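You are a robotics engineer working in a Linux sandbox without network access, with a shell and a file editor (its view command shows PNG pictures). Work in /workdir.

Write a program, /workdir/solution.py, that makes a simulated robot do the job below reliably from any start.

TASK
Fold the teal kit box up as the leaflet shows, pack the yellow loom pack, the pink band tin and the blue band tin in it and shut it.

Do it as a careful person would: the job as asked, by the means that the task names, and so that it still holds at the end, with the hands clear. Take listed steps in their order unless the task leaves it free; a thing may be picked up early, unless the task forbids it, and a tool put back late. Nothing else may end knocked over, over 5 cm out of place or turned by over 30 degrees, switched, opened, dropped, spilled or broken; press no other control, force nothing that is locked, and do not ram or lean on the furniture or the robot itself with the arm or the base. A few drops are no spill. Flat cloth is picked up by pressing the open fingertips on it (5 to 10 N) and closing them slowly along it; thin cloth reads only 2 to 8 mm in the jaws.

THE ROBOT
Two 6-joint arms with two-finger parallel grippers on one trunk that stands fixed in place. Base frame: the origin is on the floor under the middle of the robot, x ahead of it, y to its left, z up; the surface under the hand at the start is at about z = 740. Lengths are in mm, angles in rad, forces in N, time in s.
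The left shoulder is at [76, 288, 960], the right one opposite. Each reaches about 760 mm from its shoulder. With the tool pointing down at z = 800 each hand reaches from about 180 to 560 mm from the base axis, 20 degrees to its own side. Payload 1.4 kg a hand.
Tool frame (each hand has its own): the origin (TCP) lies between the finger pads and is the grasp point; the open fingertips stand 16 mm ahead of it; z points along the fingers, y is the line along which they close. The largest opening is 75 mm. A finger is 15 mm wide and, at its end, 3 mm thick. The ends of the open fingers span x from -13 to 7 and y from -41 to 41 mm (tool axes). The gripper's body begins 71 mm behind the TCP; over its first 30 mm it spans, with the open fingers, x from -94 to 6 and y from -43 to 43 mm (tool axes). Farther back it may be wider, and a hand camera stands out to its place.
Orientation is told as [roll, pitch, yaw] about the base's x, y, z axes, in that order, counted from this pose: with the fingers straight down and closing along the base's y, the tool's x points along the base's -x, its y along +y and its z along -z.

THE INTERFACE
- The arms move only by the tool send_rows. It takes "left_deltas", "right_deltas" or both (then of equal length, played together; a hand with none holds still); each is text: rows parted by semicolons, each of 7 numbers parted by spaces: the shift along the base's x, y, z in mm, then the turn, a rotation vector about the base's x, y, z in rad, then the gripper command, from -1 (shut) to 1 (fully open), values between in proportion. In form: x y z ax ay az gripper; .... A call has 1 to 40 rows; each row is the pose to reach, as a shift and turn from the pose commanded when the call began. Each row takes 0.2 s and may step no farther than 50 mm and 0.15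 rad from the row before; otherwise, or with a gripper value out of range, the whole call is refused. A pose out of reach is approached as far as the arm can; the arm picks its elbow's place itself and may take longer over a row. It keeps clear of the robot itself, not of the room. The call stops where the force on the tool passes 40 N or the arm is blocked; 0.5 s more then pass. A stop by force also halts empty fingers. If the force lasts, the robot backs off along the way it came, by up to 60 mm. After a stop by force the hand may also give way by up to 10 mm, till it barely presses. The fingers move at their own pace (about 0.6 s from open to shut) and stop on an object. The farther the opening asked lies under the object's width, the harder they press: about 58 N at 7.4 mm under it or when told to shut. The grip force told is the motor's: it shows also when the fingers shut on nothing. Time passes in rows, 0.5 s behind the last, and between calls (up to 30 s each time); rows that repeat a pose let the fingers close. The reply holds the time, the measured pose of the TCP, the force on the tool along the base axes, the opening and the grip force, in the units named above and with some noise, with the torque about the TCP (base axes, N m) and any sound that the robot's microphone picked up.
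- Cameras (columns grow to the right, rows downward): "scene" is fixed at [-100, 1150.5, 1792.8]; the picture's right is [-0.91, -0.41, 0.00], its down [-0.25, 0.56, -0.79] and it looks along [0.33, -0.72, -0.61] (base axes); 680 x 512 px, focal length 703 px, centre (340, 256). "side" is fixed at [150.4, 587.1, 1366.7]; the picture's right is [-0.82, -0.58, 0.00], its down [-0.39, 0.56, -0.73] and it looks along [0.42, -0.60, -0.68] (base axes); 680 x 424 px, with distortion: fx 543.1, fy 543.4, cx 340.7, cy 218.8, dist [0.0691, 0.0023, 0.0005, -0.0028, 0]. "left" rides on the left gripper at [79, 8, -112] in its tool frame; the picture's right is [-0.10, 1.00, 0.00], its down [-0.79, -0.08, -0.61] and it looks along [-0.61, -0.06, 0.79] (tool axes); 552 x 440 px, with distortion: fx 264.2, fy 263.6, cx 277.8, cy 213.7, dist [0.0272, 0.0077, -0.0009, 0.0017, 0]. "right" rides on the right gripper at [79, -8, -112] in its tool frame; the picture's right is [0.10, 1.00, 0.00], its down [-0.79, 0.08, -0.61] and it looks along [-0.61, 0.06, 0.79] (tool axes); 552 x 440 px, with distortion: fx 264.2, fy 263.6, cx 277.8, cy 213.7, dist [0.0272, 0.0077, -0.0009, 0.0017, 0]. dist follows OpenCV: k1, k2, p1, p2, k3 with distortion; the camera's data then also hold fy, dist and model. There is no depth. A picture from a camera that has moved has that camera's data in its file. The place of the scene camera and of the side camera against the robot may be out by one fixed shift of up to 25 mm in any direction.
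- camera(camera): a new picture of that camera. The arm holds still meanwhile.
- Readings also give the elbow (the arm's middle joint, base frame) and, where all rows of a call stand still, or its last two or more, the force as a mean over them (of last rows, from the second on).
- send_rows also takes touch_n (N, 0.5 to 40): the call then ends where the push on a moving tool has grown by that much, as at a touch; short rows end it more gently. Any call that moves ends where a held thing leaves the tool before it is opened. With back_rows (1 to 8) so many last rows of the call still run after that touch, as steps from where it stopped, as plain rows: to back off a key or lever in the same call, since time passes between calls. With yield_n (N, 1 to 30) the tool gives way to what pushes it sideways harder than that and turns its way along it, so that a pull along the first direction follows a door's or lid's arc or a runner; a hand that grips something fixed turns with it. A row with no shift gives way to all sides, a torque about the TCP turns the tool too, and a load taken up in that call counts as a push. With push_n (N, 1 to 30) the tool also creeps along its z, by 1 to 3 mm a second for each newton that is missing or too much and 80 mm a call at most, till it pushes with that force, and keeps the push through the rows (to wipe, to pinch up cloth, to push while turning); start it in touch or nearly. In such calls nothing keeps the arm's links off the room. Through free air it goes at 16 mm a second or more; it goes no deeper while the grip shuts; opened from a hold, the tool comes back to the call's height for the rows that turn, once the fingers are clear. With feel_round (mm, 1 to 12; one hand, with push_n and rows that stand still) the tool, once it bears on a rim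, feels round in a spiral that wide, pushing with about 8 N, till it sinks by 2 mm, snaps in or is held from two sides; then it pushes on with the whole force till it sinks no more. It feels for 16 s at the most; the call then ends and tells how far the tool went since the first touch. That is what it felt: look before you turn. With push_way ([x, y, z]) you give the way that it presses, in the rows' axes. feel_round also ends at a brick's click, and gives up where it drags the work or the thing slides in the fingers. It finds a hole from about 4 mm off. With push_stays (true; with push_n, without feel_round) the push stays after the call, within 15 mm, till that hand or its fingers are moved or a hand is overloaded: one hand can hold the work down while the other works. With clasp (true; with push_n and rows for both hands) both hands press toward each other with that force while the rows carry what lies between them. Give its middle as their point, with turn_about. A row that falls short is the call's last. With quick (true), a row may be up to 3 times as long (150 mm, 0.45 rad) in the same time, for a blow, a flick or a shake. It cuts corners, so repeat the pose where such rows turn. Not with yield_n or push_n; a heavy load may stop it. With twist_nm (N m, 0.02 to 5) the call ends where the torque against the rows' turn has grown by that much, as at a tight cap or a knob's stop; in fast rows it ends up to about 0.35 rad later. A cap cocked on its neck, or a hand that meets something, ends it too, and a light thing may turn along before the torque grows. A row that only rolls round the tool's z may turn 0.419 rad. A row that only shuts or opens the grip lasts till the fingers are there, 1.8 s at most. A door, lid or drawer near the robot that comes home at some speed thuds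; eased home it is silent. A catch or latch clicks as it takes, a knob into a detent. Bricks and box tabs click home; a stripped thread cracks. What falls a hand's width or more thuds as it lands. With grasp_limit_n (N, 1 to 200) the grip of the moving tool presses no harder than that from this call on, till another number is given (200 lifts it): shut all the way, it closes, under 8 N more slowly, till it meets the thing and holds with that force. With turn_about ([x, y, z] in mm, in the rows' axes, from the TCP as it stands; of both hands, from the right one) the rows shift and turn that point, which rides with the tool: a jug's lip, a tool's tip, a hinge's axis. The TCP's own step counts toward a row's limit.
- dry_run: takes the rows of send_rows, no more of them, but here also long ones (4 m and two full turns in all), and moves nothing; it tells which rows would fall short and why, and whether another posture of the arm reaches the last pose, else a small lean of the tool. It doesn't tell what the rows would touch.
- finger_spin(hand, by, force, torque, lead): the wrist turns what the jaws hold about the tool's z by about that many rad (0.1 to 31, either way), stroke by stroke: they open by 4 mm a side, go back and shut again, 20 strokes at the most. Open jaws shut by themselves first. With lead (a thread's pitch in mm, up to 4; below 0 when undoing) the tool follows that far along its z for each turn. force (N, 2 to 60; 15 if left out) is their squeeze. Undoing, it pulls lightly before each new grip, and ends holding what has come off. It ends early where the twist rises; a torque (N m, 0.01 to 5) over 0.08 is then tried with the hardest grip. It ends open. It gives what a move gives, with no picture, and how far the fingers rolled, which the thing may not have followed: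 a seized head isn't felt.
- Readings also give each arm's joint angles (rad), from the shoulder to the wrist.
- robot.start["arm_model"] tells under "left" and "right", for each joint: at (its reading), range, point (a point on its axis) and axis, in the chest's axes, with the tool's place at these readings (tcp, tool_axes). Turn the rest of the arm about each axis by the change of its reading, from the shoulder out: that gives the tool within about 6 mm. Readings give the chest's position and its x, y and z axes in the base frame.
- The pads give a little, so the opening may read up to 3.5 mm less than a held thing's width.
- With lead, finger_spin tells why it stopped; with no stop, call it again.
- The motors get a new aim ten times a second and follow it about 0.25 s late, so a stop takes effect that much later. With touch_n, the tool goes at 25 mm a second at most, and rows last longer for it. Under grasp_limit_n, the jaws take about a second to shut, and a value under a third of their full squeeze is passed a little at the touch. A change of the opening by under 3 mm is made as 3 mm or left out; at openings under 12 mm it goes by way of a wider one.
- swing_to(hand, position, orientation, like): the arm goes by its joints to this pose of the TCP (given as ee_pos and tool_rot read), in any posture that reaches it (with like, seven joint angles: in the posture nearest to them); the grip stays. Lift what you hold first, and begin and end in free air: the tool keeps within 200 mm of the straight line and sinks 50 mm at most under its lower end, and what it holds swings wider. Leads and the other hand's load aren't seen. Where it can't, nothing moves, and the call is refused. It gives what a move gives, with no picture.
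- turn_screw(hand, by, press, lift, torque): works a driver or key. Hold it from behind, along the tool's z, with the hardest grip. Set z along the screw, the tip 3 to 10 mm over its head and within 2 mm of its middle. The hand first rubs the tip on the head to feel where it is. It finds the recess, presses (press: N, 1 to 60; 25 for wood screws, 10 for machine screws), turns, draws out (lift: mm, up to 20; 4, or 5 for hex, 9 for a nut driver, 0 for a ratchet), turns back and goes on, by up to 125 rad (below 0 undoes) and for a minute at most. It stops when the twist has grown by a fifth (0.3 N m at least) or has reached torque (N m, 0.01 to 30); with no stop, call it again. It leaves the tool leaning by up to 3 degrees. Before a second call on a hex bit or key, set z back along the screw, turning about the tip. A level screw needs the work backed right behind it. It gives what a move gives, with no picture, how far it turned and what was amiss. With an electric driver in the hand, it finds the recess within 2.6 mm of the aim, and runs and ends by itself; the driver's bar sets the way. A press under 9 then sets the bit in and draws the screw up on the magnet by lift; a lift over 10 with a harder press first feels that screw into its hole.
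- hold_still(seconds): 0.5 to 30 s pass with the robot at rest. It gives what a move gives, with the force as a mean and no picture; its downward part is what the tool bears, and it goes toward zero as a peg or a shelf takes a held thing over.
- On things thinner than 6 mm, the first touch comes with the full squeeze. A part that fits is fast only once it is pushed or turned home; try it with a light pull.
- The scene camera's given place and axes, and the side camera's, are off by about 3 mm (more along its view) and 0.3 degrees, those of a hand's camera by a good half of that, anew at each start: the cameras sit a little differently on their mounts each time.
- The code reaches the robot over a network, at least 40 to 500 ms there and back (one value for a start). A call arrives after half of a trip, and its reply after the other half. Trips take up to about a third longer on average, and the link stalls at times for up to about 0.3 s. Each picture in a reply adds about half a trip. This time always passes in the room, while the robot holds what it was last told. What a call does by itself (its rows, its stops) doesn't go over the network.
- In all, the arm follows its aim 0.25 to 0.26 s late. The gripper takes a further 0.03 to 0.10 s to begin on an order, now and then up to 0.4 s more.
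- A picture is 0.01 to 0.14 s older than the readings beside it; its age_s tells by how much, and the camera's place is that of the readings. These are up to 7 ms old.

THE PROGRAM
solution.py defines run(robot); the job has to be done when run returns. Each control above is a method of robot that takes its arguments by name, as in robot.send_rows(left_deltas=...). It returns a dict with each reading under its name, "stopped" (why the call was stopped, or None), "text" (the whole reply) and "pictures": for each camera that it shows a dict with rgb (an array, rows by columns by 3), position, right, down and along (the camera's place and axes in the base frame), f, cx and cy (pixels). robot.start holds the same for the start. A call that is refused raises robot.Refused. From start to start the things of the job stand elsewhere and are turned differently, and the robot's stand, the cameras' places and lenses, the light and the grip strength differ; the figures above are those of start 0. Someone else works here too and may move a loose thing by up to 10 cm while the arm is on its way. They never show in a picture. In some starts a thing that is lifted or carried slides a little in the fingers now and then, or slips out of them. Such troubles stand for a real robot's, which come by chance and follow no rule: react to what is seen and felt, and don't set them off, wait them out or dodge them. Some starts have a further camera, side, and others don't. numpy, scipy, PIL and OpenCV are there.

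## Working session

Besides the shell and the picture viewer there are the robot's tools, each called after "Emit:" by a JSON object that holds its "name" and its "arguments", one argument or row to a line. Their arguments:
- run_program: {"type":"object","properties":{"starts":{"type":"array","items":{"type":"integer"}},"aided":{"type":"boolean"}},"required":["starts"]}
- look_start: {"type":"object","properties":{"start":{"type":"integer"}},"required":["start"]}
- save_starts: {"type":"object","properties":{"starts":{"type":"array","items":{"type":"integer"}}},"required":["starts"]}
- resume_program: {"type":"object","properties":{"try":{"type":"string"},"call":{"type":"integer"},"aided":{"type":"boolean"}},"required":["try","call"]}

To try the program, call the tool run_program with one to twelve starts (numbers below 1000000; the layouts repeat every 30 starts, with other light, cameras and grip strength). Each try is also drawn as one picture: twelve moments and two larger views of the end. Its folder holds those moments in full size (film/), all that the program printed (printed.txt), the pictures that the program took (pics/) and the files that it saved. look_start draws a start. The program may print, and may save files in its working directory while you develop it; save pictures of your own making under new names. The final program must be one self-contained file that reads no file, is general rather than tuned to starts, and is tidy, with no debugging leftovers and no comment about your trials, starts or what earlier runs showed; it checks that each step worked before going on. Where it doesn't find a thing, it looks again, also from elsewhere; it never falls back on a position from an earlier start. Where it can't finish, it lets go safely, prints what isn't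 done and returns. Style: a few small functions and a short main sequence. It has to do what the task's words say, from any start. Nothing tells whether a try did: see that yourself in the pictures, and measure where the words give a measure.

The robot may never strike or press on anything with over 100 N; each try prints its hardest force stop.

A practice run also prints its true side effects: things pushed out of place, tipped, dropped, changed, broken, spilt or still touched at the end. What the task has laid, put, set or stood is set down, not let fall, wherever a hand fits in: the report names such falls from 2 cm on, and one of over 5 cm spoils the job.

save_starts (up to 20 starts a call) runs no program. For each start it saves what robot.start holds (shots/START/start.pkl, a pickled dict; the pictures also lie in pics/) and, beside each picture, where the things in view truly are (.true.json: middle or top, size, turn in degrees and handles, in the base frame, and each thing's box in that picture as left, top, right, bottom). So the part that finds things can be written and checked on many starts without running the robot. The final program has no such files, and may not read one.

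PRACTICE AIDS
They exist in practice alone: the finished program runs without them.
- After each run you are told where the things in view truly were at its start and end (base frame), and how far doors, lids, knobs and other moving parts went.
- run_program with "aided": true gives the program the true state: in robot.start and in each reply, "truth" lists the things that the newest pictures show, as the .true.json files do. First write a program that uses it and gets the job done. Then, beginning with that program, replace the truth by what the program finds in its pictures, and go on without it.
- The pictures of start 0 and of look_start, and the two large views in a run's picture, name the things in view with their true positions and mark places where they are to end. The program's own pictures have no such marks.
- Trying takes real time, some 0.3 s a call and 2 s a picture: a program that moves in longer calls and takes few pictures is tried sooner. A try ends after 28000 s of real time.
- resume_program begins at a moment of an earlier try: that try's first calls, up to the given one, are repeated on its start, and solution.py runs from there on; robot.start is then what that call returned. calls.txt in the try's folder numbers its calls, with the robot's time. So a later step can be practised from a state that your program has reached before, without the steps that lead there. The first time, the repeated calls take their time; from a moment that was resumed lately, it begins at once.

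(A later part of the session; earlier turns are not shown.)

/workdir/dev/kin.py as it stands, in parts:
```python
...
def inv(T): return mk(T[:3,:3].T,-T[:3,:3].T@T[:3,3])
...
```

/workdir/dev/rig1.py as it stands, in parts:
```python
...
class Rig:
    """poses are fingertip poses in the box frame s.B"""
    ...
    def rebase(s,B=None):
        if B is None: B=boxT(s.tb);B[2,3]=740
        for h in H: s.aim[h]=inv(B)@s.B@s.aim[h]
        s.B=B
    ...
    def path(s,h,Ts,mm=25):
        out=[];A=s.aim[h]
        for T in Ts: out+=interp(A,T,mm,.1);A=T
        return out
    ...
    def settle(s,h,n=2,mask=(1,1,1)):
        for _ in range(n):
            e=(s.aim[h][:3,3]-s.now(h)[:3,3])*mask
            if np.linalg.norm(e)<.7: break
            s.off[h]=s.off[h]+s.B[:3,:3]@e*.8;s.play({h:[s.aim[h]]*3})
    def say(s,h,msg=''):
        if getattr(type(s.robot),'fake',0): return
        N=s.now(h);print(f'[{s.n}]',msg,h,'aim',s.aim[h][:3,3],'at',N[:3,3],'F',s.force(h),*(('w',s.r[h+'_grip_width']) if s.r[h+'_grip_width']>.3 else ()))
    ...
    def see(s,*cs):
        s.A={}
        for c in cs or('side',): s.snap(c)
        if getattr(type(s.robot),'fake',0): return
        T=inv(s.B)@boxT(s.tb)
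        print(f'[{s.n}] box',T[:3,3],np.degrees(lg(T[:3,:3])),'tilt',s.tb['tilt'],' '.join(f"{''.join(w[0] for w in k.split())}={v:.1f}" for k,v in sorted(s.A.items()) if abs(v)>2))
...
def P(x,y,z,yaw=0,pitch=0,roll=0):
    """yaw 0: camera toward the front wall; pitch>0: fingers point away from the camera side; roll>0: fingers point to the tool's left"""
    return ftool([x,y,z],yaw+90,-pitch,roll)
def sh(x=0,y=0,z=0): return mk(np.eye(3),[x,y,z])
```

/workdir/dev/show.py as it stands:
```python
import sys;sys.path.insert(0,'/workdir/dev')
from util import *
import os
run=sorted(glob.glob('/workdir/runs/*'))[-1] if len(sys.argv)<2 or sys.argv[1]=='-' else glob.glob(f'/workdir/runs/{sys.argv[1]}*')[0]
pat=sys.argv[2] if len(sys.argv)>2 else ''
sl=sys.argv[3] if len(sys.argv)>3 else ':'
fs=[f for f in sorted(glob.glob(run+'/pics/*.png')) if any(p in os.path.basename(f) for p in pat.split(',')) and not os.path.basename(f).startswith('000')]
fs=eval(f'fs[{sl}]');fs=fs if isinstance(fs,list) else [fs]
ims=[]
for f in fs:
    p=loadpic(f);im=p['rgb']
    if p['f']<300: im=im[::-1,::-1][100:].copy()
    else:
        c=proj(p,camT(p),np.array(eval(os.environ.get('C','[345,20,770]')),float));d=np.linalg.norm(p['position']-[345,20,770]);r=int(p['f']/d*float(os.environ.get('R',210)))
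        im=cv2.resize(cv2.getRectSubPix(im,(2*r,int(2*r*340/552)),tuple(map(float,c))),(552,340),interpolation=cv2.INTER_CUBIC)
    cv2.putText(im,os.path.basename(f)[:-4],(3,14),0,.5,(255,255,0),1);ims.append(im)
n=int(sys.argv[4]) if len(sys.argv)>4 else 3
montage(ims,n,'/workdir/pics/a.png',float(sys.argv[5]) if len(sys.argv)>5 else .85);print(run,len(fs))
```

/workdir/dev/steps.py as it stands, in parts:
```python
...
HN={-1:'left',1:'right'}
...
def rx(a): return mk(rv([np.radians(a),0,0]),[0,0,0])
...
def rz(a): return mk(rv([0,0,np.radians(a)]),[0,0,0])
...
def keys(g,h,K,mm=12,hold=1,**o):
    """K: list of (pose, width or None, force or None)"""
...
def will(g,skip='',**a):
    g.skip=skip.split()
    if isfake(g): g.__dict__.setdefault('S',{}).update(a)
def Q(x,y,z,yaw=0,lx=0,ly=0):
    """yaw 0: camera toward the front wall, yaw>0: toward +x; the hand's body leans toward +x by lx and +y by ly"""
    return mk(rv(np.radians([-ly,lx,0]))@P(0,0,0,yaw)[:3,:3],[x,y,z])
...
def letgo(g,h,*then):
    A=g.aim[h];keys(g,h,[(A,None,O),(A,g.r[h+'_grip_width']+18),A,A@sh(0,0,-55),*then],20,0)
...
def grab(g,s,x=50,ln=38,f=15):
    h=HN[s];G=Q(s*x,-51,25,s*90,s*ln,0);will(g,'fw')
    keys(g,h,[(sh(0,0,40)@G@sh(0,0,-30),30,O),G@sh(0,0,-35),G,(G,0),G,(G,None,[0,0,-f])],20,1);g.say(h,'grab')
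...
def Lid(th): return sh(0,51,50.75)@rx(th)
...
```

Emit:
{"name": "resume_program", "arguments": {
  "try": "059_start19",
  "call": 326,
  "aided": true
}}

```text
start 19: the program ran to its end; ended at 593 s after 33 calls; force stops 0; side effects: kit box front is still touched; picture: runs/060_start19/film.png
truly, at the start (base frame, mm): teal kit box middle [334.0, 22.0, 741.0], turned -115.0 degrees; yellow loom pack middle [396.0, -427.0, 758.0], turned 152.0 degrees; teal kit box inside top [338.0, 20.0, 742.0], turned -115.0 degrees; pink band tin middle [467.0, -295.0, 757.0], turned 152.0 degrees; blue band tin middle [431.0, -361.0, 757.0], turned 152.0 degrees; teal kit box front wall middle [266.0, 53.0, 741.0], turned to 0.0 degrees (shut 90.0, open 0.0); teal kit box right front ear middle [223.0, -43.0, 741.0], turned to -0.0 degrees (shut 90.0, open 0.0); teal kit box right outer wall middle [288.0, -79.0, 741.0], turned to -0.0 degrees (shut 90.0, open 0.0); teal kit box right wall top middle [277.0, -104.0, 741.0], turned to -0.0 degrees (shut 90.0, open 0.0); teal kit box right inner wall middle [265.0, -128.0, 741.0], turned to -0.0 degrees (shut 90.0, open 0.0); teal kit box right back ear middle [358.0, -105.0, 741.0], turned to 0.0 degrees (shut 90.0, open 0.0); teal kit box back wall middle [403.0, -10.0, 741.0], turned to -0.0 degrees (shut 90.0, open 0.0); teal kit box left front ear middle [311.0, 149.0, 741.0], turned to -0.0 degrees (shut 90.0, open 0.0); teal kit box left outer wall middle [381.0, 123.0, 741.0], turned to -0.0 degrees (shut 90.0, open 0.0); party goods board middle [431.0, -361.0, 744.0], turned 152.0 degrees; teal kit box left wall top middle [392.0, 148.0, 741.0], turned to -0.0 degrees (shut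 90.0, open 0.0)
truly, at the end (base frame, mm): teal kit box middle [372.0, 79.0, 741.0], turned -74.0 degrees; yellow loom pack middle [396.0, -427.0, 758.0], turned 152.0 degrees; teal kit box inside top [376.0, 80.0, 742.0], turned -74.0 degrees; pink band tin middle [467.0, -295.0, 757.0], turned 152.0 degrees; blue band tin middle [431.0, -361.0, 757.0], turned 152.0 degrees; teal kit box left front ear middle [321.0, 152.0, 764.0], turned to 89.4 degrees (shut 90.0, open 0.0); teal kit box left inner wall middle [350.0, 157.0, 767.0], turned to 87.9 degrees (shut 90.0, open 0.0); teal kit box left wall top middle [349.0, 160.0, 791.0], turned to 91.2 degrees (shut 90.0, open 0.0); teal kit box left outer wall middle [349.0, 162.0, 766.0], turned to 89.4 degrees (shut 90.0, open 0.0); teal kit box front wall middle [323.0, 66.0, 766.0], turned to 90.0 degrees (shut 90.0, open 0.0); teal kit box left back ear middle [378.0, 168.0, 765.0], turned to 89.4 degrees (shut 90.0, open 0.0); teal kit box tuck flap middle [480.0, 109.0, 882.0], turned to 70.3 degrees (shut 90.0, open 0.0); teal kit box right lid wing middle [465.0, 27.0, 841.0], turned to 95.6 degrees (shut 90.0, open 0.0); teal kit box back wall middle [421.0, 93.0, 766.0], turned to 89.3 degrees (shut 90.0, open 0.0); teal kit box lid middle [455.0, 103.0, 827.0], turned to -43.7 degrees (shut 90.0, open 0.0); teal kit box left lid wing middle [423.0, 174.0, 841.0], turned to 91.7 degrees (shut 90.0, open 0.0)
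truly, parts that move: teal kit box front wall turns from 90 (shut) to 0 (open) degrees: 0 at the start, 0 to 90.5 on the way, 90 at the end; teal kit box right front ear turns from 90 (shut) to 0 (open) degrees: -0 at the start, -0 to 90 on the way, 89.4 at the end; teal kit box right outer wall turns from 90 (shut) to 0 (open) degrees: -0 at the start, -0 to 90.4 on the way, 89.5 at the end; teal kit box right wall top turns from 90 (shut) to 0 (open) degrees: -0 at the start, -0 to 88.1 on the way, 88 at the end; teal kit box right inner wall turns from 90 (shut) to 0 (open) degrees: -0 at the start, -0 to 91.1 on the way, 91.1 at the end; teal kit box right back ear turns from 90 (shut) to 0 (open) degrees: 0 at the start, 0 to 89.4 on the way, 89.4 at the end; teal kit box back wall turns from 90 (shut) to 0 (open) degrees: -0 at the start, -0 to 90.9 on the way, 89.3 at the end; teal kit box left front ear turns from 90 (shut) to 0 (open) degrees: -0 at the start, -0 to 89.4 on the way, 89.4 at the end
t 2 liw=87.9 llw=119.3 low=89.4 lwt=91.3 l=-3.1 rfe=90.0 riw=91.1 row=90.4 rwt=88.1
[330] llw left aim [-55.2  49.  105. ] at [-56.  49. 104.] F [0.1 0.  0.8] w 4.8
[331] box [0.3 1.  4. ] [0. 0. 0.] tilt 2 liw=87.9 llw=171.8 low=89.5 lwt=91.3 rfe=90.0 riw=91.1 row=90.0 rwt=88.1
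[333] box [0.3 1.  4. ] [ 0.  0. -1.] tilt 2 bw=90.1 fw=90.0 llw=91.8 low=89.5 lwt=91.3 l=-2.6 rfe=89.4 riw=91.1 row=89.4 rwt=88.1
[335] grab left aim [-50. -51.  25.] at [-54.9 -51.6  20.3] F [ -1.3  -1.7 -10.6] w 1.5
[337] box [0. 0. 1.] [0. 0. 0.] tilt 0 bw=90.1 fw=90.0 liw=87.9 llw=91.8 low=89.5 lwt=91.3 l=-2.6 rfe=89.4 riw=91.1 rwt=88.1
[338]  right aim [103.2  51.  115. ] at [105.1  48.6 109.7] F [-0.  -0.7  1.6] w 1.2
[339] box [-0.3 -1.   1. ] [0. 0. 0.] tilt 0 fw=90.2 lfe=89.4 liw=87.9 llw=91.8 low=89.5 lwt=91.3 riw=91.1 row=89.5 rwt=88.1
[340]  right aim [ 77.2  25.  115. ] at [ 79.4  22.4 112.4] F [ 0.4 -0.8  0.1] w 1.2
[341] box [-0.3 -1.   1. ] [0. 0. 0.] tilt 0 fw=90.1 liw=87.9 llw=91.8 low=89.5 lwt=91.3 riw=91.1 rlw=89.0 row=89.5 rwt=88.1 tf=-4.5
[342]  right aim [ 66.2  27.4 115. ] at [ 67.7  22.5 111.3] F [ 0.9 -1.1  0. ] w 1.2
[343] box [-0.3 -1.   1. ] [0. 0. 0.] tilt 0 fw=90.2 liw=87.9 llw=91.8 low=89.5 lwt=91.3 rfe=89.4 riw=91.1 rlw=114.3 row=89.5 rwt=88.1 tf=-14.2
[345] box [-0.3 -1.   1. ] [0. 0. 0.] tilt 0 bw=90.7 fw=90.0 liw=87.9 llw=91.8 low=89.5 lwt=91.3 rfe=89.4 rlw=58.3 rwt=88.1
[348] box [-0.3 -1.   1. ] [0. 0. 0.] tilt 0 fw=90.0 lfe=89.4 liw=87.9 low=89.5 lwt=91.3 l=-3.7 riw=91.1 rlw=128.0 row=89.5 rwt=88.1
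[349] rlw right aim [ 55.2  49.  105. ] at [ 58.9  46.6 100.5] F [-0.5 -0.   1. ] w 5.4
[350] box [-0.3 -1.   1. ] [0. 0. 0.] tilt 0 fw=90.5 lfe=89.4 liw=87.9 low=89.5 lwt=91.3 l=-2.7 riw=91.1 rlw=172.0 row=89.5 rwt=88.0
[352] box [-0.3 -1.   1. ] [0. 0. 0.] tilt 0 bw=90.2 fw=90.0 lfe=89.4 liw=87.9 llw=91.7 low=89.5 lwt=91.3 l=-3.3 riw=91.1 rlw=95.6 row=89.5 rwt=88.0
[353]  right aim [ 42.   39.7 171.5] at [ 43.3  37.4 173.1] F [-0.8  1.1 -1.4] w 1.2
[354] box [-0.3 -1.   1. ] [0. 0. 1.] tilt 0 bw=90.0 fw=89.9 lbe=89.4 liw=87.9 llw=91.7 low=89.5 lwt=91.3 rlw=95.6 rwt=88.0 tf=25.3
[355]  right aim [ 42.  132.2  66.2] at [ 45.5 132.6  69.5] F [-1.5  3.1 -1.7] w 1.2
[356] box [-0.3 -1.   1. ] [0. 0. 1.] tilt 0 bw=86.4 fw=89.9 lbe=89.4 liw=87.9 llw=91.7 low=89.4 lwt=91.3 l=-83.3 rlw=95.6 rwt=88.0 tf=135.7
[359] box [-0.3 -1.   1. ] [0. 0. 1.] tilt 0 bw=89.3 fw=90.0 lbe=89.4 lfe=89.4 liw=87.9 llw=91.7 low=89.4 lwt=91.2 l=-43.7 rfe=89.4 rlw=95.6 tf=70.3
```

```bash
cd /workdir; cat >> dev/steps.py <<'EOF'
def pack(g,c,yaw,w,G,x,y,turn):
    h='right';will(g,'');A=inv(g.B)@sh(c[0],c[1],748)@rz(yaw)@sh(0,0,8)@G;B=sh(x,y,1.5+8)@rz(turn)@G;up=sh(0,0,90)
    keys(g,h,[(up@A,w+24,O),sh(0,0,25)@A],30,0);g.settle(h);keys(g,h,[A],8);g.say(h);keys(g,h,[(A,0)],hold=5,grasp_limit_n=10);g.say(h,g.r[h+'_finger_force'])
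    keys(g,h,[up@A],20,3);print(g.r[h+'_mean force']);keys(g,h,[up@B,sh(0,0,45)@B],30);g.settle(h);keys(g,h,[sh(0,0,8)@B,(B,None,[0,0,-2])],8);g.say(h)
    keys(g,h,[(B,w+9,O),B,B,up@B],15,0,grasp_limit_n=200);g.off[h]=np.zeros(3);g.see(h)
def corner(g,s,th,w,lam=25,x=15,d=24):
    R=rx(lam)@Q(0,0,0,s*90,s*15,0)
    c=(Lid(th)@[s*x,1,99.6,1])[:3];t=c-d*rx(max(th,lam))[:3,2]
    return (sh(*t)@sh(*(rx(lam)[:3,1]*-w/2))@R,w)
def shut(g,s):
    h=HN[s];will(g,'l tf');c=lambda *a,**k:corner(g,s,*a,**k)
    keys(g,h,[(sh(s*130,10,0)@c(-50,75)[0],75,O),(sh(s*100,10,0)@c(-52,75)[0],75),c(-54,75)],25,0);g.see(h)
    keys(g,h,[c(t,75) for t in range(-40,21,10)],12);g.say(h);g.see('scene')
    keys(g,h,[c(t,75) for t in range(30,51,10)],12);g.say(h);g.see('scene')
    keys(g,h,[c(55,50),c(57,27)],8);g.say(h);g.see('scene')
    keys(g,h,[c(65,27),c(73,29)],8);g.say(h);g.see('scene')
    keys(g,h,[c(75,50),c(80,60,d=30),c(85,60,d=30)],8);g.say(h);g.see('scene')
    keys(g,h,[(c(90,60,d=30)[0],None,[0,0,-3])],8);g.say(h);g.see('scene')
    keys(g,h,[(c(90,60,d=30)[0],None,[0,0,-12])],8);g.say(h);g.see('scene')
    keys(g,h,[(g.aim[h],None,O),sh(0,0,30)@g.aim[h],sh(s*120,0,90)@g.aim[h]],15);g.see('scene')
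EOF
cat > solution.py <<'EOF'
import sys;sys.path.insert(0,'/workdir/dev')
from steps import *
def run(robot):
    g=Rig(robot,(60,359));h='left';r='right';g.rebase()
    will(g,'fw',fw=90,bw=90,lbe=90,rbe=90,lfe=90,rfe=90,low=90,lwt=90,liw=90,row=90,rwt=90,riw=90)
    letgo(g,h,Q(-200,-30,130,-60,-20,-10));keys(g,r,[Q(180,20,170,60,20,-25)],25,0)
    pack(g,(396,-427),152+90,34,P(0,0,0,0,20),0,0,0)
    pack(g,(431,-361),152+90,42,P(0,0,0,90,25),-43,-3,0)
    pack(g,(467,-295),152+90,42,P(0,0,0,90,25),43,-3,0)
    g.see('scene');g.rebase();shut(g,1)
EOF
python3 dev/fake.py 19 60 359 2>&1 | tail -16
```

```text
   @360 l/lfe/f1:4 l/lfe/f-1:4 l/lwt/f1:1 l/lwt/f-1:1 l/liw/f1:1 l/liw/f-1:1
Traceback (most recent call last):
  File "/workdir/dev/fake.py", line 41, in <module>
    runpy.run_path('/workdir/solution.py')['run'](r);print('ok',r.n,'calls',round(r.t),'s')
    ~~~~~~~~~~~~~~~~~~~~~~~~~~~~~~~~~~~~~~~~~~~~~^^^
  File "/workdir/solution.py", line 7, in run
    pack(g,(396,-427),152+90,34,P(0,0,0,0,20),0,0,0)
    ~~~~^^^^^^^^^^^^^^^^^^^^^^^^^^^^^^^^^^^^^^^^^^^^
  File "/workdir/dev/steps.py", line 118, in pack
    keys(g,h,[up@A],20,3);print(g.r[h+'_mean force']);keys(g,h,[up@B,sh(0,0,45)@B],30);g.settle(h);keys(g,h,[sh(0,0,8)@B,(B,None,[0,0,-2])],8);g.say(h)
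                                ~~~^^^^^^^^^^^^^^^^^
KeyError: 'right_mean force'
```

```bash
cd /workdir; sed -i "s/print(g.r\[h+'_mean force'\])/print(g.r.get(h+'_mean force'))/" dev/steps.py; python3 dev/fake.py 19 60 359 2>&1 | tail -16
```

```text
   @360 l/lfe/f1:4 l/lfe/f-1:4 l/lwt/f1:1 l/lwt/f-1:1 l/liw/f1:1 l/liw/f-1:1
None
None
None
   @384 r/rlw/f-1:1
   @387 r/rlw/f-1:-5 r/rlw/f1:-8
ok 404 calls 93 s
```

```bash
cd /workdir; sed -i "s/keys(g,h,\[(sh(s\*130,10,0)@c(-50,75)\[0\],75,O),(sh(s\*100,10,0)@c(-52,75)\[0\],75),c(-54,75)\],25,0)/keys(g,h,[(sh(s*110,0,0)@c(-54,75)[0]@sh(0,0,-65),75,O),c(-54,75)[0]@sh(0,0,-65),c(-54,75)],25,0)/" dev/steps.py; python3 dev/fake.py 19 60 359 2>&1 | tail -6
```

```text
None
None
None
   @384 r/rlw/f-1:1
   @387 r/rlw/f-1:-1 r/rlw/f1:3
ok 404 calls 93 s
```

Emit:
{"name": "resume_program", "arguments": {
  "try": "060_start19",
  "call": 359,
  "aided": true
}}

```text
start 19: the program ran to its end; ended at 702 s after 55 calls; force stops 0; side effects: none; picture: runs/061_start19/film.png
truly, at the start (base frame, mm): teal kit box middle [334.0, 22.0, 741.0], turned -115.0 degrees; yellow loom pack middle [396.0, -427.0, 758.0], turned 152.0 degrees; teal kit box inside top [338.0, 20.0, 742.0], turned -115.0 degrees; pink band tin middle [467.0, -295.0, 757.0], turned 152.0 degrees; blue band tin middle [431.0, -361.0, 757.0], turned 152.0 degrees; teal kit box front wall middle [266.0, 53.0, 741.0], turned to 0.0 degrees (shut 90.0, open 0.0); teal kit box right front ear middle [223.0, -43.0, 741.0], turned to -0.0 degrees (shut 90.0, open 0.0); teal kit box right outer wall middle [288.0, -79.0, 741.0], turned to -0.0 degrees (shut 90.0, open 0.0); teal kit box right wall top middle [277.0,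 -104.0, 741.0], turned to -0.0 degrees (shut 90.0, open 0.0); teal kit box right inner wall middle [265.0, -128.0, 741.0], turned to -0.0 degrees (shut 90.0, open 0.0); teal kit box right back ear middle [358.0, -105.0, 741.0], turned to 0.0 degrees (shut 90.0, open 0.0); teal kit box back wall middle [403.0, -10.0, 741.0], turned to -0.0 degrees (shut 90.0, open 0.0); teal kit box left front ear middle [311.0, 149.0, 741.0], turned to -0.0 degrees (shut 90.0, open 0.0); teal kit box left outer wall middle [381.0, 123.0, 741.0], turned to -0.0 degrees (shut 90.0, open 0.0); party goods board middle [431.0, -361.0, 744.0], turned 152.0 degrees; teal kit box left wall top middle [392.0, 148.0, 741.0], turned to -0.0 degrees (shut 90.0, open 0.0)
truly, at the end (base frame, mm): teal kit box middle [362.0, 57.0, 741.0], turned -47.0 degrees; yellow loom pack middle [398.0, -427.0, 758.0], turned 152.0 degrees; teal kit box inside top [365.0, 59.0, 742.0], turned -47.0 degrees; pink band tin middle [396.0, 14.0, 751.0], turned -140.0 degrees; blue band tin middle [445.0, -331.0, 757.0], turned 135.0 degrees; teal kit box right wall top middle [419.0, -4.0, 791.0], turned to 88.0 degrees (shut 90.0, open 0.0); teal kit box right front ear middle [398.0, -24.0, 764.0], turned to 89.4 degrees (shut 90.0, open 0.0); teal kit box right outer wall middle [421.0, -6.0, 766.0], turned to 89.4 degrees (shut 90.0, open 0.0); teal kit box right inner wall middle [417.0, -2.0, 767.0], turned to 91.1 degrees (shut 90.0, open 0.0); teal kit box left lid wing middle [363.0, 163.0, 841.0], turned to 91.7 degrees (shut 90.0, open 0.0); teal kit box front wall middle [325.0, 22.0, 766.0], turned to 89.9 degrees (shut 90.0, open 0.0); teal kit box right lid wing middle [468.0, 50.0, 841.0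], turned to 90.8 degrees (shut 90.0, open 0.0); teal kit box left wall top middle [305.0, 118.0, 791.0], turned to 91.2 degrees (shut 90.0, open 0.0); teal kit box left outer wall middle [303.0, 120.0, 766.0], turned to 89.5 degrees (shut 90.0, open 0.0); teal kit box back wall middle [399.0, 92.0, 766.0], turned to 89.4 degrees (shut 90.0, open 0.0); teal kit box left inner wall middle [307.0, 116.0, 767.0], turned to 87.9 degrees (shut 90.0, open 0.0)
truly, parts that move: teal kit box front wall turns from 90 (shut) to 0 (open) degrees: 0 at the start, 0 to 90.5 on the way, 89.9 at the end; teal kit box right front ear turns from 90 (shut) to 0 (open) degrees: -0 at the start, -0 to 89.4 on the way, 89.4 at the end; teal kit box right outer wall turns from 90 (shut) to 0 (open) degrees: -0 at the start, -0 to 90.4 on the way, 89.4 at the end; teal kit box right wall top turns from 90 (shut) to 0 (open) degrees: -0 at the start, -0 to 88.1 on the way, 88 at the end; teal kit box right inner wall turns from 90 (shut) to 0 (open) degrees: -0 at the start, -0 to 91.1 on the way, 91.1 at the end; teal kit box right back ear turns from 90 (shut) to 0 (open) degrees: 0 at the start, 0 to 0 on the way, 0 at the end; teal kit box back wall turns from 90 (shut) to 0 (open) degrees: -0 at the start, -0 to 90.8 on the way, 89.4 at the end; teal kit box left front ear turns from 90 (shut) to 0 (open) degrees: -0 at the start, -0 to 89.4 on the way, 89.4 at the end
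7 low=89.5 lwt=91.2 l=-43.6 rwt=88.0 tf=70.2
[387]  right aim [385.7 -11.8  16. ] at [385.5 -12.   15.1] F [-0.  -0.2 -0.1] w 66.0
[388] 12.6 right aim [385.7 -11.8  16. ] at [385.9 -12.5  13. ] F [ 0.1 -0.6  0.9] w 38.7
[-1.63, 0.78, -2.37]
[393]  right aim [43.  -3.   9.5] at [44.2 -6.   7.3] F [-0.2 -0.1 -1.1] w 38.4
[395] box [5.9 2.5 1. ] [0. 0. 2.] tilt 0 bw=89.3 fw=90.0 liw=87.9 llw=91.7 lwt=91.2 l=-43.3 riw=91.1 rlw=95.5 row=89.4 rwt=88.0 tf=70.2
[396] box [5.9 2.5 1. ] [0. 0. 2.] tilt 0 bw=89.3 fw=90.0 liw=87.9 llw=91.7 lwt=91.2 l=-43.3 riw=91.1 rlw=95.5 row=89.4 rwt=88.0 tf=70.2
[398] box [-0.1 15.8 10. ] [ 0.  0. 14.] tilt 11 bw=89.3 fw=90.0 liw=87.9 llw=91.7 lwt=91.2 l=-45.7 riw=91.1 rlw=90.8 row=89.4 rwt=88.0 tf=66.5
[399]  right aim [ 15.   -6.  107.1] at [ 16.8  -5.5 106.8] F [-0.3 -0.1  0.1] w 75.0
[400] box [ 0.2 16.8  1. ] [ 0.  0. 14.] tilt 0 bw=89.3 fw=90.0 lfe=89.4 liw=87.9 low=89.4 lwt=91.2 l=-43.7 riw=91.1 rlw=90.8 row=89.4 rwt=88.0
[401]  right aim [ 15.  -40.3  84.3] at [ 16.5 -39.3  83.2] F [-0.1 -0.6  0.6] w 75.0
[402] box [ 0.2 16.8  1. ] [ 0.  0. 14.] tilt 0 bw=89.3 fw=90.0 lfe=89.4 liw=87.9 low=89.4 lwt=91.2 l=-43.7 riw=91.1 rlw=90.8 row=89.4 rwt=88.0
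[403]  right aim [ 15.  -24.1  87.1] at [ 17.2 -23.8  86. ] F [ 0.1 -0.6  0.5] w 27.3
[404] box [ 0.2 16.8  1. ] [ 0.  0. 14.] tilt 0 bw=89.3 fw=90.0 lfe=89.4 liw=87.9 low=89.4 lwt=91.2 l=-43.7 riw=91.1 rlw=90.8 row=89.4 rwt=88.0
[405]  right aim [ 15.  -34.1  67.7] at [ 16.9 -34.   70.1] F [-0.5  0.7 -1.5] w 27.3
[406] box [ 0.2 16.8  1. ] [ 0.  0. 14.] tilt 0 bw=89.3 fw=90.0 lfe=89.4 liw=87.9 low=89.4 lwt=91.2 l=-43.7 riw=91.1 rlw=90.8 row=89.4 rwt=88.0
[407]  right aim [ 15.  -45.4  45.1] at [ 16.3 -45.2  46.8] F [-0.3  0.5 -1. ] w 60.0
[408] box [ 0.2 16.8  1. ] [ 0.  0. 14.] tilt 0 bw=89.3 fw=90.0 lfe=89.4 liw=87.9 low=89.4 lwt=91.2 l=-43.7 riw=91.1 rlw=90.8 row=89.4 rwt=88.0
[409]  right aim [ 15.  -45.8  39.1] at [ 21.2 -54.2  31.5] F [-0.5  0.5 -2.2] w 60.0
[410] box [ 0.5 14.6  1. ] [ 0.  0. 15.] tilt 0 bw=89.3 fw=89.9 lfe=89.4 liw=87.9 llw=91.7 low=89.5 lwt=91.2 l=-43.2 riw=91.1 row=89.4 rwt=88.0
[411]  right aim [ 15.  -45.8  39.1] at [ 35.1 -78.8   8.3] F [-0.1 -0.2 -5. ] w 59.7
[412] box [ 13.4 -20.1   1. ] [ 0.  0. 26.] tilt 0 bw=89.4 fw=89.9 lfe=89.4 liw=87.9 llw=91.7 low=89.5 lwt=91.2 l=-42.9 riw=91.1 row=89.4 rwt=88.0
[414] box [ 11.8 -18.6   1. ] [ 0.  0. 25.] tilt 0 bw=89.4 fw=89.9 liw=87.9 llw=91.7 low=89.5 lwt=91.2 l=-42.2 riw=91.1 rlw=90.8 row=89.4 rwt=88.0
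```

```bash
cd /workdir; head -24 runs/061_start19/printed.txt | cut -c1-200; C=[400,0,780] R=300 python3 dev/show.py - scene,right 0:6 3 .75
```

```text
[365]  right aim [ 493.  -116.4   16. ] at [ 493.4 -116.    25.8] F [ 1.6  1.9 -5.4] w 57.9
[366] 44.5 right aim [ 493.  -116.4   16. ] at [ 500.  -115.7   25.7] F [ 0.1  1.5 -3.8]
[0.03, -0.7, -2.09]
[370]  right aim [0.  0.  9.5] at [ 3.5 -5.9  0.7] F [ 1.2 -0.7  1.1]
[372] box [0.3 1.  1. ] [0. 0. 0.] tilt 0 bw=89.3 fw=90.0 liw=87.9 llw=91.7 low=89.5 lwt=91.2 l=-43.6 riw=91.1 rlw=95.6 rwt=88.0 tf=70.2
[376]  right aim [439.2 -64.6  16. ] at [440.9 -64.9  20.9] F [-0.4  0.2  0.2] w 64.5
[377] 8.8 right aim [439.2 -64.6  16. ] at [439.2 -66.9  17.3] F [-0.1 -0.5  1.9] w 36.3
   ! 378 ['stopped in row 3 (right hand): the held thing left the tool; the commanded pose is now the measured one']
None
[382]  right aim [-43.   -3.    9.5] at [-37.7  -8.1   1.5] F [ 0.3 -0.5  0. ]
[384] box [0.3 1.  1. ] [0. 0. 0.] tilt 0 bw=89.3 fw=90.0 lbe=89.4 lfe=89.4 liw=87.9 llw=91.7 low=89.5 lwt=91.2 l=-43.6 rwt=88.0 tf=70.2
[387]  right aim [385.7 -11.8  16. ] at [385.5 -12.   15.1] F [-0.  -0.2 -0.1] w 66.0
[388] 12.6 right aim [385.7 -11.8  16. ] at [385.9 -12.5  13. ] F [ 0.1 -0.6  0.9] w 38.7
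[-1.63, 0.78, -2.37]
[393]  right aim [43.  -3.   9.5] at [44.2 -6.   7.3] F [-0.2 -0.1 -1.1] w 38.4
[395] box [5.9 2.5 1. ] [0. 0. 2.] tilt 0 bw=89.3 fw=90.0 liw=87.9 llw=91.7 lwt=91.2 l=-43.3 riw=91.1 rlw=95.5 row=89.4 rwt=88.0 tf=70.2
[396] box [5.9 2.5 1. ] [0. 0. 2.] tilt 0 bw=89.3 fw=90.0 liw=87.9 llw=91.7 lwt=91.2 l=-43.3 riw=91.1 rlw=95.5 row=89.4 rwt=88.0 tf=70.2
[398] box [-0.1 15.8 10. ] [ 0.  0. 14.] tilt 11 bw=89.3 fw=90.0 liw=87.9 llw=91.7 lwt=91.2 l=-45.7 riw=91.1 rlw=90.8 row=89.4 rwt=88.0 tf=66.5
[399]  right aim [ 15.   -6.  107.1] at [ 16.8  -5.5 106.8] F [-0.3 -0.1  0.1] w 75.0
[400] box [ 0.2 16.8  1. ] [ 0.  0. 14.] tilt 0 bw=89.3 fw=90.0 lfe=89.4 liw=87.9 low=89.4 lwt=91.2 l=-43.7 riw=91.1 rlw=90.8 row=89.4 rwt=88.0
[401]  right aim [ 15.  -40.3  84.3] at [ 16.5 -39.3  83.2] F [-0.1 -0.6  0.6] w 75.0
[402] box [ 0.2 16.8  1. ] [ 0.  0. 14.] tilt 0 bw=89.3 fw=90.0 lfe=89.4 liw=87.9 low=89.4 lwt=91.2 l=-43.7 riw=91.1 rlw=90.8 row=89.4 rwt=88.0
[403]  right aim [ 15.  -24.1  87.1] at [ 17.2 -23.8  86. ] F [ 0.1 -0.6  0.5] w 27.3
[404] box [ 0.2 16.8  1. ] [ 0.  0. 14.] tilt 0 bw=89.3 fw=90.0 lfe=89.4 liw=87.9 low=89.4 lwt=91.2 l=-43.7 riw=91.1 rlw=90.8 row=89.4 rwt=88.0
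/workdir/runs/061_start19 6
```

View /workdir/pics/a.png

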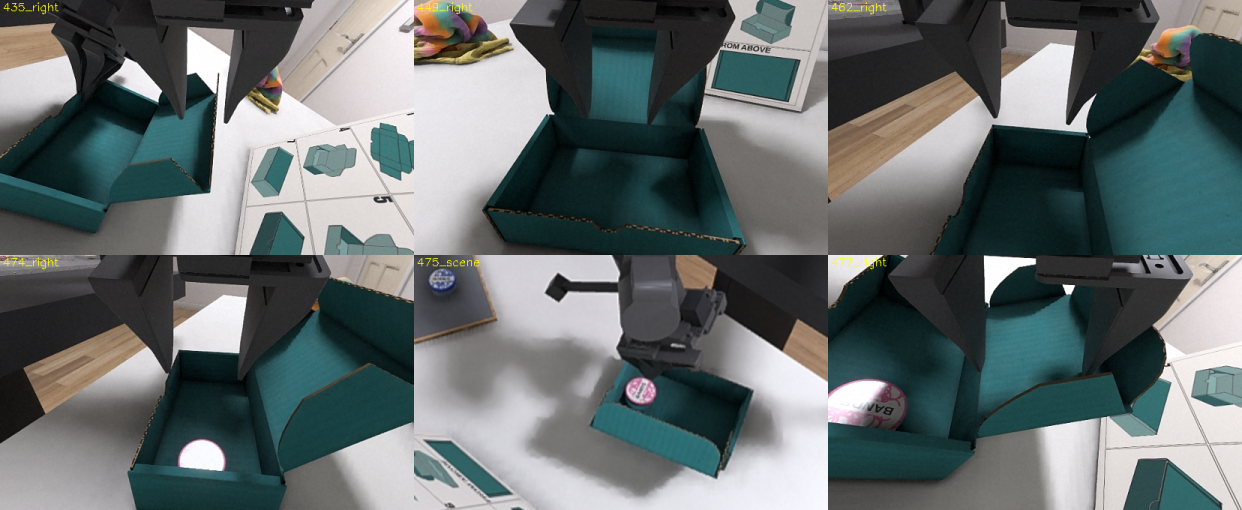

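```bash
cd /workdir; cat > solution.py <<'EOF'
import sys;sys.path.insert(0,'/workdir/dev')
from steps import *
def run(robot):
    g=Rig(robot,(61,396));h='left';r='right';g.rebase()
    will(g,'fw',fw=90,bw=90,lbe=90,rbe=90,lfe=90,rfe=90,low=90,lwt=90,liw=90,row=90,rwt=90,riw=90)
    keys(g,r,[Q(130,-20,130,90,25,-15),Q(140,20,185,90,20,-30)],25,0)
    shut(g,1)
EOF
sed -i "s/(sh(s\*110,0,0)@c(-54,75)\[0\]@sh(0,0,-65),75,O),c(-54,75)\[0\]@sh(0,0,-65)/(sh(s*110,0,0)@c(-54,75)[0]@sh(0,0,-85),75,O),c(-54,75)[0]@sh(0,0,-85)/" dev/steps.py;  python3 dev/fake.py 19 61 396 2>&1 | tail -6
```

```text
ok 415 calls 24 s
```

Emit:
{"name": "resume_program", "arguments": {
  "try": "061_start19",
  "call": 396,
  "aided": true
}}

```text
start 19: the program ran to its end; ended at 704 s after 19 calls; force stops 0; side effects: kit box right dust is still touched; picture: runs/062_start19/film.png
truly, at the start (base frame, mm): teal kit box middle [334.0, 22.0, 741.0], turned -115.0 degrees; yellow loom pack middle [396.0, -427.0, 758.0], turned 152.0 degrees; teal kit box inside top [338.0, 20.0, 742.0], turned -115.0 degrees; pink band tin middle [467.0, -295.0, 757.0], turned 152.0 degrees; blue band tin middle [431.0, -361.0, 757.0], turned 152.0 degrees; teal kit box front wall middle [266.0, 53.0, 741.0], turned to 0.0 degrees (shut 90.0, open 0.0); teal kit box right front ear middle [223.0, -43.0, 741.0], turned to -0.0 degrees (shut 90.0, open 0.0); teal kit box right outer wall middle [288.0, -79.0, 741.0], turned to -0.0 degrees (shut 90.0, open 0.0); teal kit box right wall top middle [277.0, -104.0, 741.0], turned to -0.0 degrees (shut 90.0, open 0.0); teal kit box right inner wall middle [265.0, -128.0, 741.0], turned to -0.0 degrees (shut 90.0, open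 0.0); teal kit box right back ear middle [358.0, -105.0, 741.0], turned to 0.0 degrees (shut 90.0, open 0.0); teal kit box back wall middle [403.0, -10.0, 741.0], turned to -0.0 degrees (shut 90.0, open 0.0); teal kit box left front ear middle [311.0, 149.0, 741.0], turned to -0.0 degrees (shut 90.0, open 0.0); teal kit box left outer wall middle [381.0, 123.0, 741.0], turned to -0.0 degrees (shut 90.0, open 0.0); party goods board middle [431.0, -361.0, 744.0], turned 152.0 degrees; teal kit box left wall top middle [392.0, 148.0, 741.0], turned to -0.0 degrees (shut 90.0, open 0.0)
truly, at the end (base frame, mm): teal kit box middle [298.0, -23.0, 741.0], turned -57.0 degrees; yellow loom pack middle [398.0, -427.0, 758.0], turned 152.0 degrees; teal kit box inside top [301.0, -20.0, 742.0], turned -57.0 degrees; pink band tin middle [351.0, -52.0, 751.0], turned -145.0 degrees; blue band tin middle [445.0, -331.0, 757.0], turned 135.0 degrees; teal kit box right lid wing middle [364.0, -76.0, 840.0], turned to 80.6 degrees (shut 90.0, open 0.0); teal kit box tuck flap middle [313.0, -13.0, 895.0], turned to 70.5 degrees (shut 90.0, open 0.0); teal kit box right wall top middle [343.0, -93.0, 791.0], turned to 88.0 degrees (shut 90.0, open 0.0); teal kit box lid middle [336.0, 2.0, 841.0], turned to 7.8 degrees (shut 90.0, open 0.0); teal kit box right back ear middle [367.0, -77.0, 765.0], turned to 89.4 degrees (shut 90.0, open 0.0); teal kit box right inner wall middle [341.0, -91.0, 767.0], turned to 91.1 degrees (shut 90.0, open 0.0); teal kit box right outer wall middle [344.0, -95.0, 766.0], turned to 89.4 degrees (shut 90.0, open 0.0); teal kit box back wall middle [341.0, 5.0, 766.0], turned to 89.3 degrees (shut 90.0, open 0.0); teal kit box front wall middle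 [255.0, -50.0, 766.0], turned to 90.5 degrees (shut 90.0, open 0.0); teal kit box left lid wing middle [279.0, 57.0, 840.0], turned to 91.6 degrees (shut 90.0, open 0.0); teal kit box left wall top middle [252.0, 48.0, 791.0], turned to 91.2 degrees (shut 90.0, open 0.0)
truly, parts that move: teal kit box front wall turns from 90 (shut) to 0 (open) degrees: 0 at the start, 0 to 90.7 on the way, 90.5 at the end; teal kit box right front ear turns from 90 (shut) to 0 (open) degrees: -0 at the start, -0 to -0 on the way, -0 at the end; teal kit box right outer wall turns from 90 (shut) to 0 (open) degrees: -0 at the start, -0 to 89.4 on the way, 89.4 at the end; teal kit box right wall top turns from 90 (shut) to 0 (open) degrees: -0 at the start, -0 to 88 on the way, 88 at the end; teal kit box right inner wall turns from 90 (shut) to 0 (open) degrees: -0 at the start, -0 to 91.1 on the way, 91.1 at the end; teal kit box right back ear turns from 90 (shut) to 0 (open) degrees: 0 at the start, 0 to 89.4 on the way, 89.4 at the end; teal kit box back wall turns from 90 (shut) to 0 (open) degrees: -0 at the start, -0 to 89.7 on the way, 89.3 at the end; teal kit box left front ear turns from 90 (shut) to 0 (open) degrees: -0 at the start, -0 to 89.4 on the way, 89.4 at the end
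[399] box [-2.2  2.8  9. ] [0. 0. 0.] tilt 9 bw=89.3 liw=87.9 llw=91.7 lwt=91.2 l=-43.1 rbe=89.4 riw=91.1 rlw=95.5 row=89.4 rwt=88.0 tf=73.4
[400]  right aim [ 15.   -6.  107.1] at [ 14.5  -1.6 109.3] F [-0.  -0.9  0.1] w 75.0
[401] box [  2.2 -80.6   1. ] [0. 0. 0.] tilt 0 bw=89.7 liw=87.9 llw=91.7 lwt=91.2 l=-34.8 rbe=89.4 riw=91.1 rlw=95.5 row=89.4 rwt=88.0 tf=70.4
[402]  right aim [ 15.  -40.3  84.3] at [ 15.2 -38.6  85.5] F [-0.4 -0.1 -0.6] w 75.0
[403] box [   3.2 -135.6    1. ] [0. 0. 1.] tilt 0 bw=89.7 liw=87.9 llw=91.7 lwt=91.2 l=-43.6 rbe=89.4 riw=91.1 rlw=95.5 row=89.4 rwt=88.0 tf=70.3
[404]  right aim [ 15.  -24.1  87.1] at [  8.  -9. 104.] F [ 0.2 -0.6 -2.7] w 25.8
[405] box [ -8.1 -96.2  32. ] [0. 0. 0.] tilt 37 bw=89.6 fw=90.0 llw=91.7 lwt=91.2 l=30.7 rbe=89.4 riw=91.1 rlw=95.5 row=89.4 rwt=88.0 tf=70.5
[406]  right aim [ 15.  -34.1  67.7] at [  6.7 -17.2  85.9] F [ 0.  -0.4 -3. ] w 29.1
[407] box [ -7.6 -88.   41. ] [0. 0. 0.] tilt 52 bw=89.6 fw=90.0 liw=87.9 llw=91.7 lwt=91.2 l=55.1 rbe=89.4 riw=91.1 rlw=95.5 row=89.4 rwt=88.0 tf=70.7
[408]  right aim [ 15.  -45.4  45.1] at [ 11.3 -34.   58.6] F [-0.8  0.8 -3.5] w 60.0
[409] box [  -4.3 -103.8   30. ] [0. 0. 1.] tilt 35 bw=88.4 fw=90.7 llw=91.7 lwt=91.2 l=39.4 rbe=89.4 riw=91.1 rlw=95.5 row=89.4 rwt=88.0 tf=114.8
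[410]  right aim [ 15.  -45.8  39.1] at [ 10.5 -30.1  55.7] F [-0.9  0.3 -6.8] w 60.3
[411] box [  -4.3 -103.8   31. ] [0. 0. 1.] tilt 36 bw=86.3 fw=90.7 llw=91.7 lwt=91.2 l=42.1 rbe=89.4 riw=91.1 rlw=95.5 row=89.4 rwt=88.0 tf=116.9
[412]  right aim [ 15.  -45.8  39.1] at [  9.5 -34.3  51.2] F [ -1.6   1.6 -15.3] w 60.3
[413] box [  -4.3 -103.8   31. ] [0. 0. 1.] tilt 36 bw=83.8 fw=90.6 llw=91.7 lwt=91.2 l=45.1 rbe=89.4 riw=91.1 rlw=95.5 row=89.4 rwt=88.0 tf=116.0
[415] box [  67.8 -105.1    1. ] [ 0.  0. 15.] tilt 0 bw=89.3 fw=90.5 llw=91.6 lwt=91.2 l=7.8 rbe=89.4 riw=91.1 rlw=80.6 row=89.4 rwt=88.0 tf=70.5
```

```bash
cd /workdir; cat >> dev/steps.py <<'EOF'
def corner(g,s,th,w,lam=25,x=32,d=26,gap=0):
    R=rx(lam)@Q(0,0,0,s*90,s*22,0)
    c=(Lid(th)@[s*x,1,99.6,1])[:3];t=c-d*rx(max(th,lam))[:3,2]
    return (sh(*t)@sh(*(rx(lam)[:3,1]*(gap-w/2)))@R,w)
def shut(g,s):
    h=HN[s];will(g,'l tf');c=lambda *a,**k:corner(g,s,*a,**k);A=c(-44,75,d=15,gap=14)[0]
    keys(g,h,[(sh(s*70,0,0)@A@sh(0,0,-85),75,O),A@sh(0,0,-85),A],25,0);g.see(h)
    keys(g,h,[c(t,75,d=12) for t in range(-40,1,10)],12);g.say(h);g.see('scene')
    letgo(g,HN[-s],Q(-s*200,-30,130,-s*60,-s*20,-10));g.see('scene')
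    keys(g,h,[c(t,75,d=12+t*.55) for t in range(5,26,5)],12);g.say(h);g.see('scene')
    keys(g,h,[c(t,75) for t in range(30,51,10)],12);g.say(h);g.see('scene')
    keys(g,h,[c(55,50),c(57,27)],8);g.say(h);g.see('scene')
    keys(g,h,[c(65,27),c(73,29)],8);g.say(h);g.see('scene')
    keys(g,h,[c(75,50),c(80,60,d=30),c(85,60,d=30)],8);g.say(h);g.see('scene')
EOF
cat > solution.py <<'EOF'
import sys;sys.path.insert(0,'/workdir/dev')
from steps import *
def run(robot):
    g=Rig(robot,(61,361));h='left';r='right';g.rebase()
    will(g,'fw',fw=90,bw=90,lbe=90,rbe=90,lfe=90,rfe=90,low=90,lwt=90,liw=90,row=90,rwt=90,riw=90)
    e=np.array([.47,.88])
    pack(g,(396,-427)+13*e,152+90,34,P(0,0,0,0,20),0,0,0)
    pack(g,(431,-361)+9*e,152+90,42,P(0,0,0,90,25),-46,0,0)
    pack(g,(467,-295)+4*e,152+90,42,P(0,0,0,90,25),43,0,0)
    keys(g,r,[Q(130,-20,130,90,25,-15),Q(140,20,185,90,20,-30)],25,0)
    g.see('scene');g.rebase();grab(g,-1,45,35);shut(g,1)
EOF
sed -i 's/G=Q(s\*x,-51,25,s\*90/G=Q(s*x,-51,30,s*90/' dev/steps.py; python3 dev/fake.py 19 61 361 2>&1 | tail -12
```

```text
None
None
None
   @383 r/rlw/palm:3
   @384 r/rlw/palm:3 r/rlw/f-1:-2
   #391 arms 14 beam 103 table 79
   @393 l/fw/f1:-1 l/fw/f-1:-1
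   #393 arms 15 beam 63 table 79
   @403 r/fw/f1:2
ok 404 calls 91 s
```

```bash
cd /workdir; sed -i 's/keys(g,r,\[Q(130,-20,130,90,25,-15)/keys(g,r,[Q(43,-25,100,90,25,-10),Q(130,-25,130,90,25,-15)/' solution.py; python3 dev/fake.py 19 61 361 2>&1 | tail -7
```

```text
   @383 r/rlw/palm:3
   @384 r/rlw/palm:3 r/rlw/f-1:-2
   #391 arms 14 beam 103 table 79
   @393 l/fw/f1:-1 l/fw/f-1:-1
   #393 arms 15 beam 63 table 79
   @403 r/fw/f1:2
ok 404 calls 91 s
```

```bash
cd /workdir; sed -i 's/P(0,0,0,90,25),43,0,0/P(0,0,0,90,10),43,0,0/' solution.py; python3 dev/fake.py 19 61 361 2>&1 | tail -6
```

```text
None
   #391 arms 14 beam 103 table 79
   @393 l/fw/f1:-1 l/fw/f-1:-1
   #393 arms 15 beam 63 table 79
   @403 r/fw/f1:2
ok 404 calls 91 s
```

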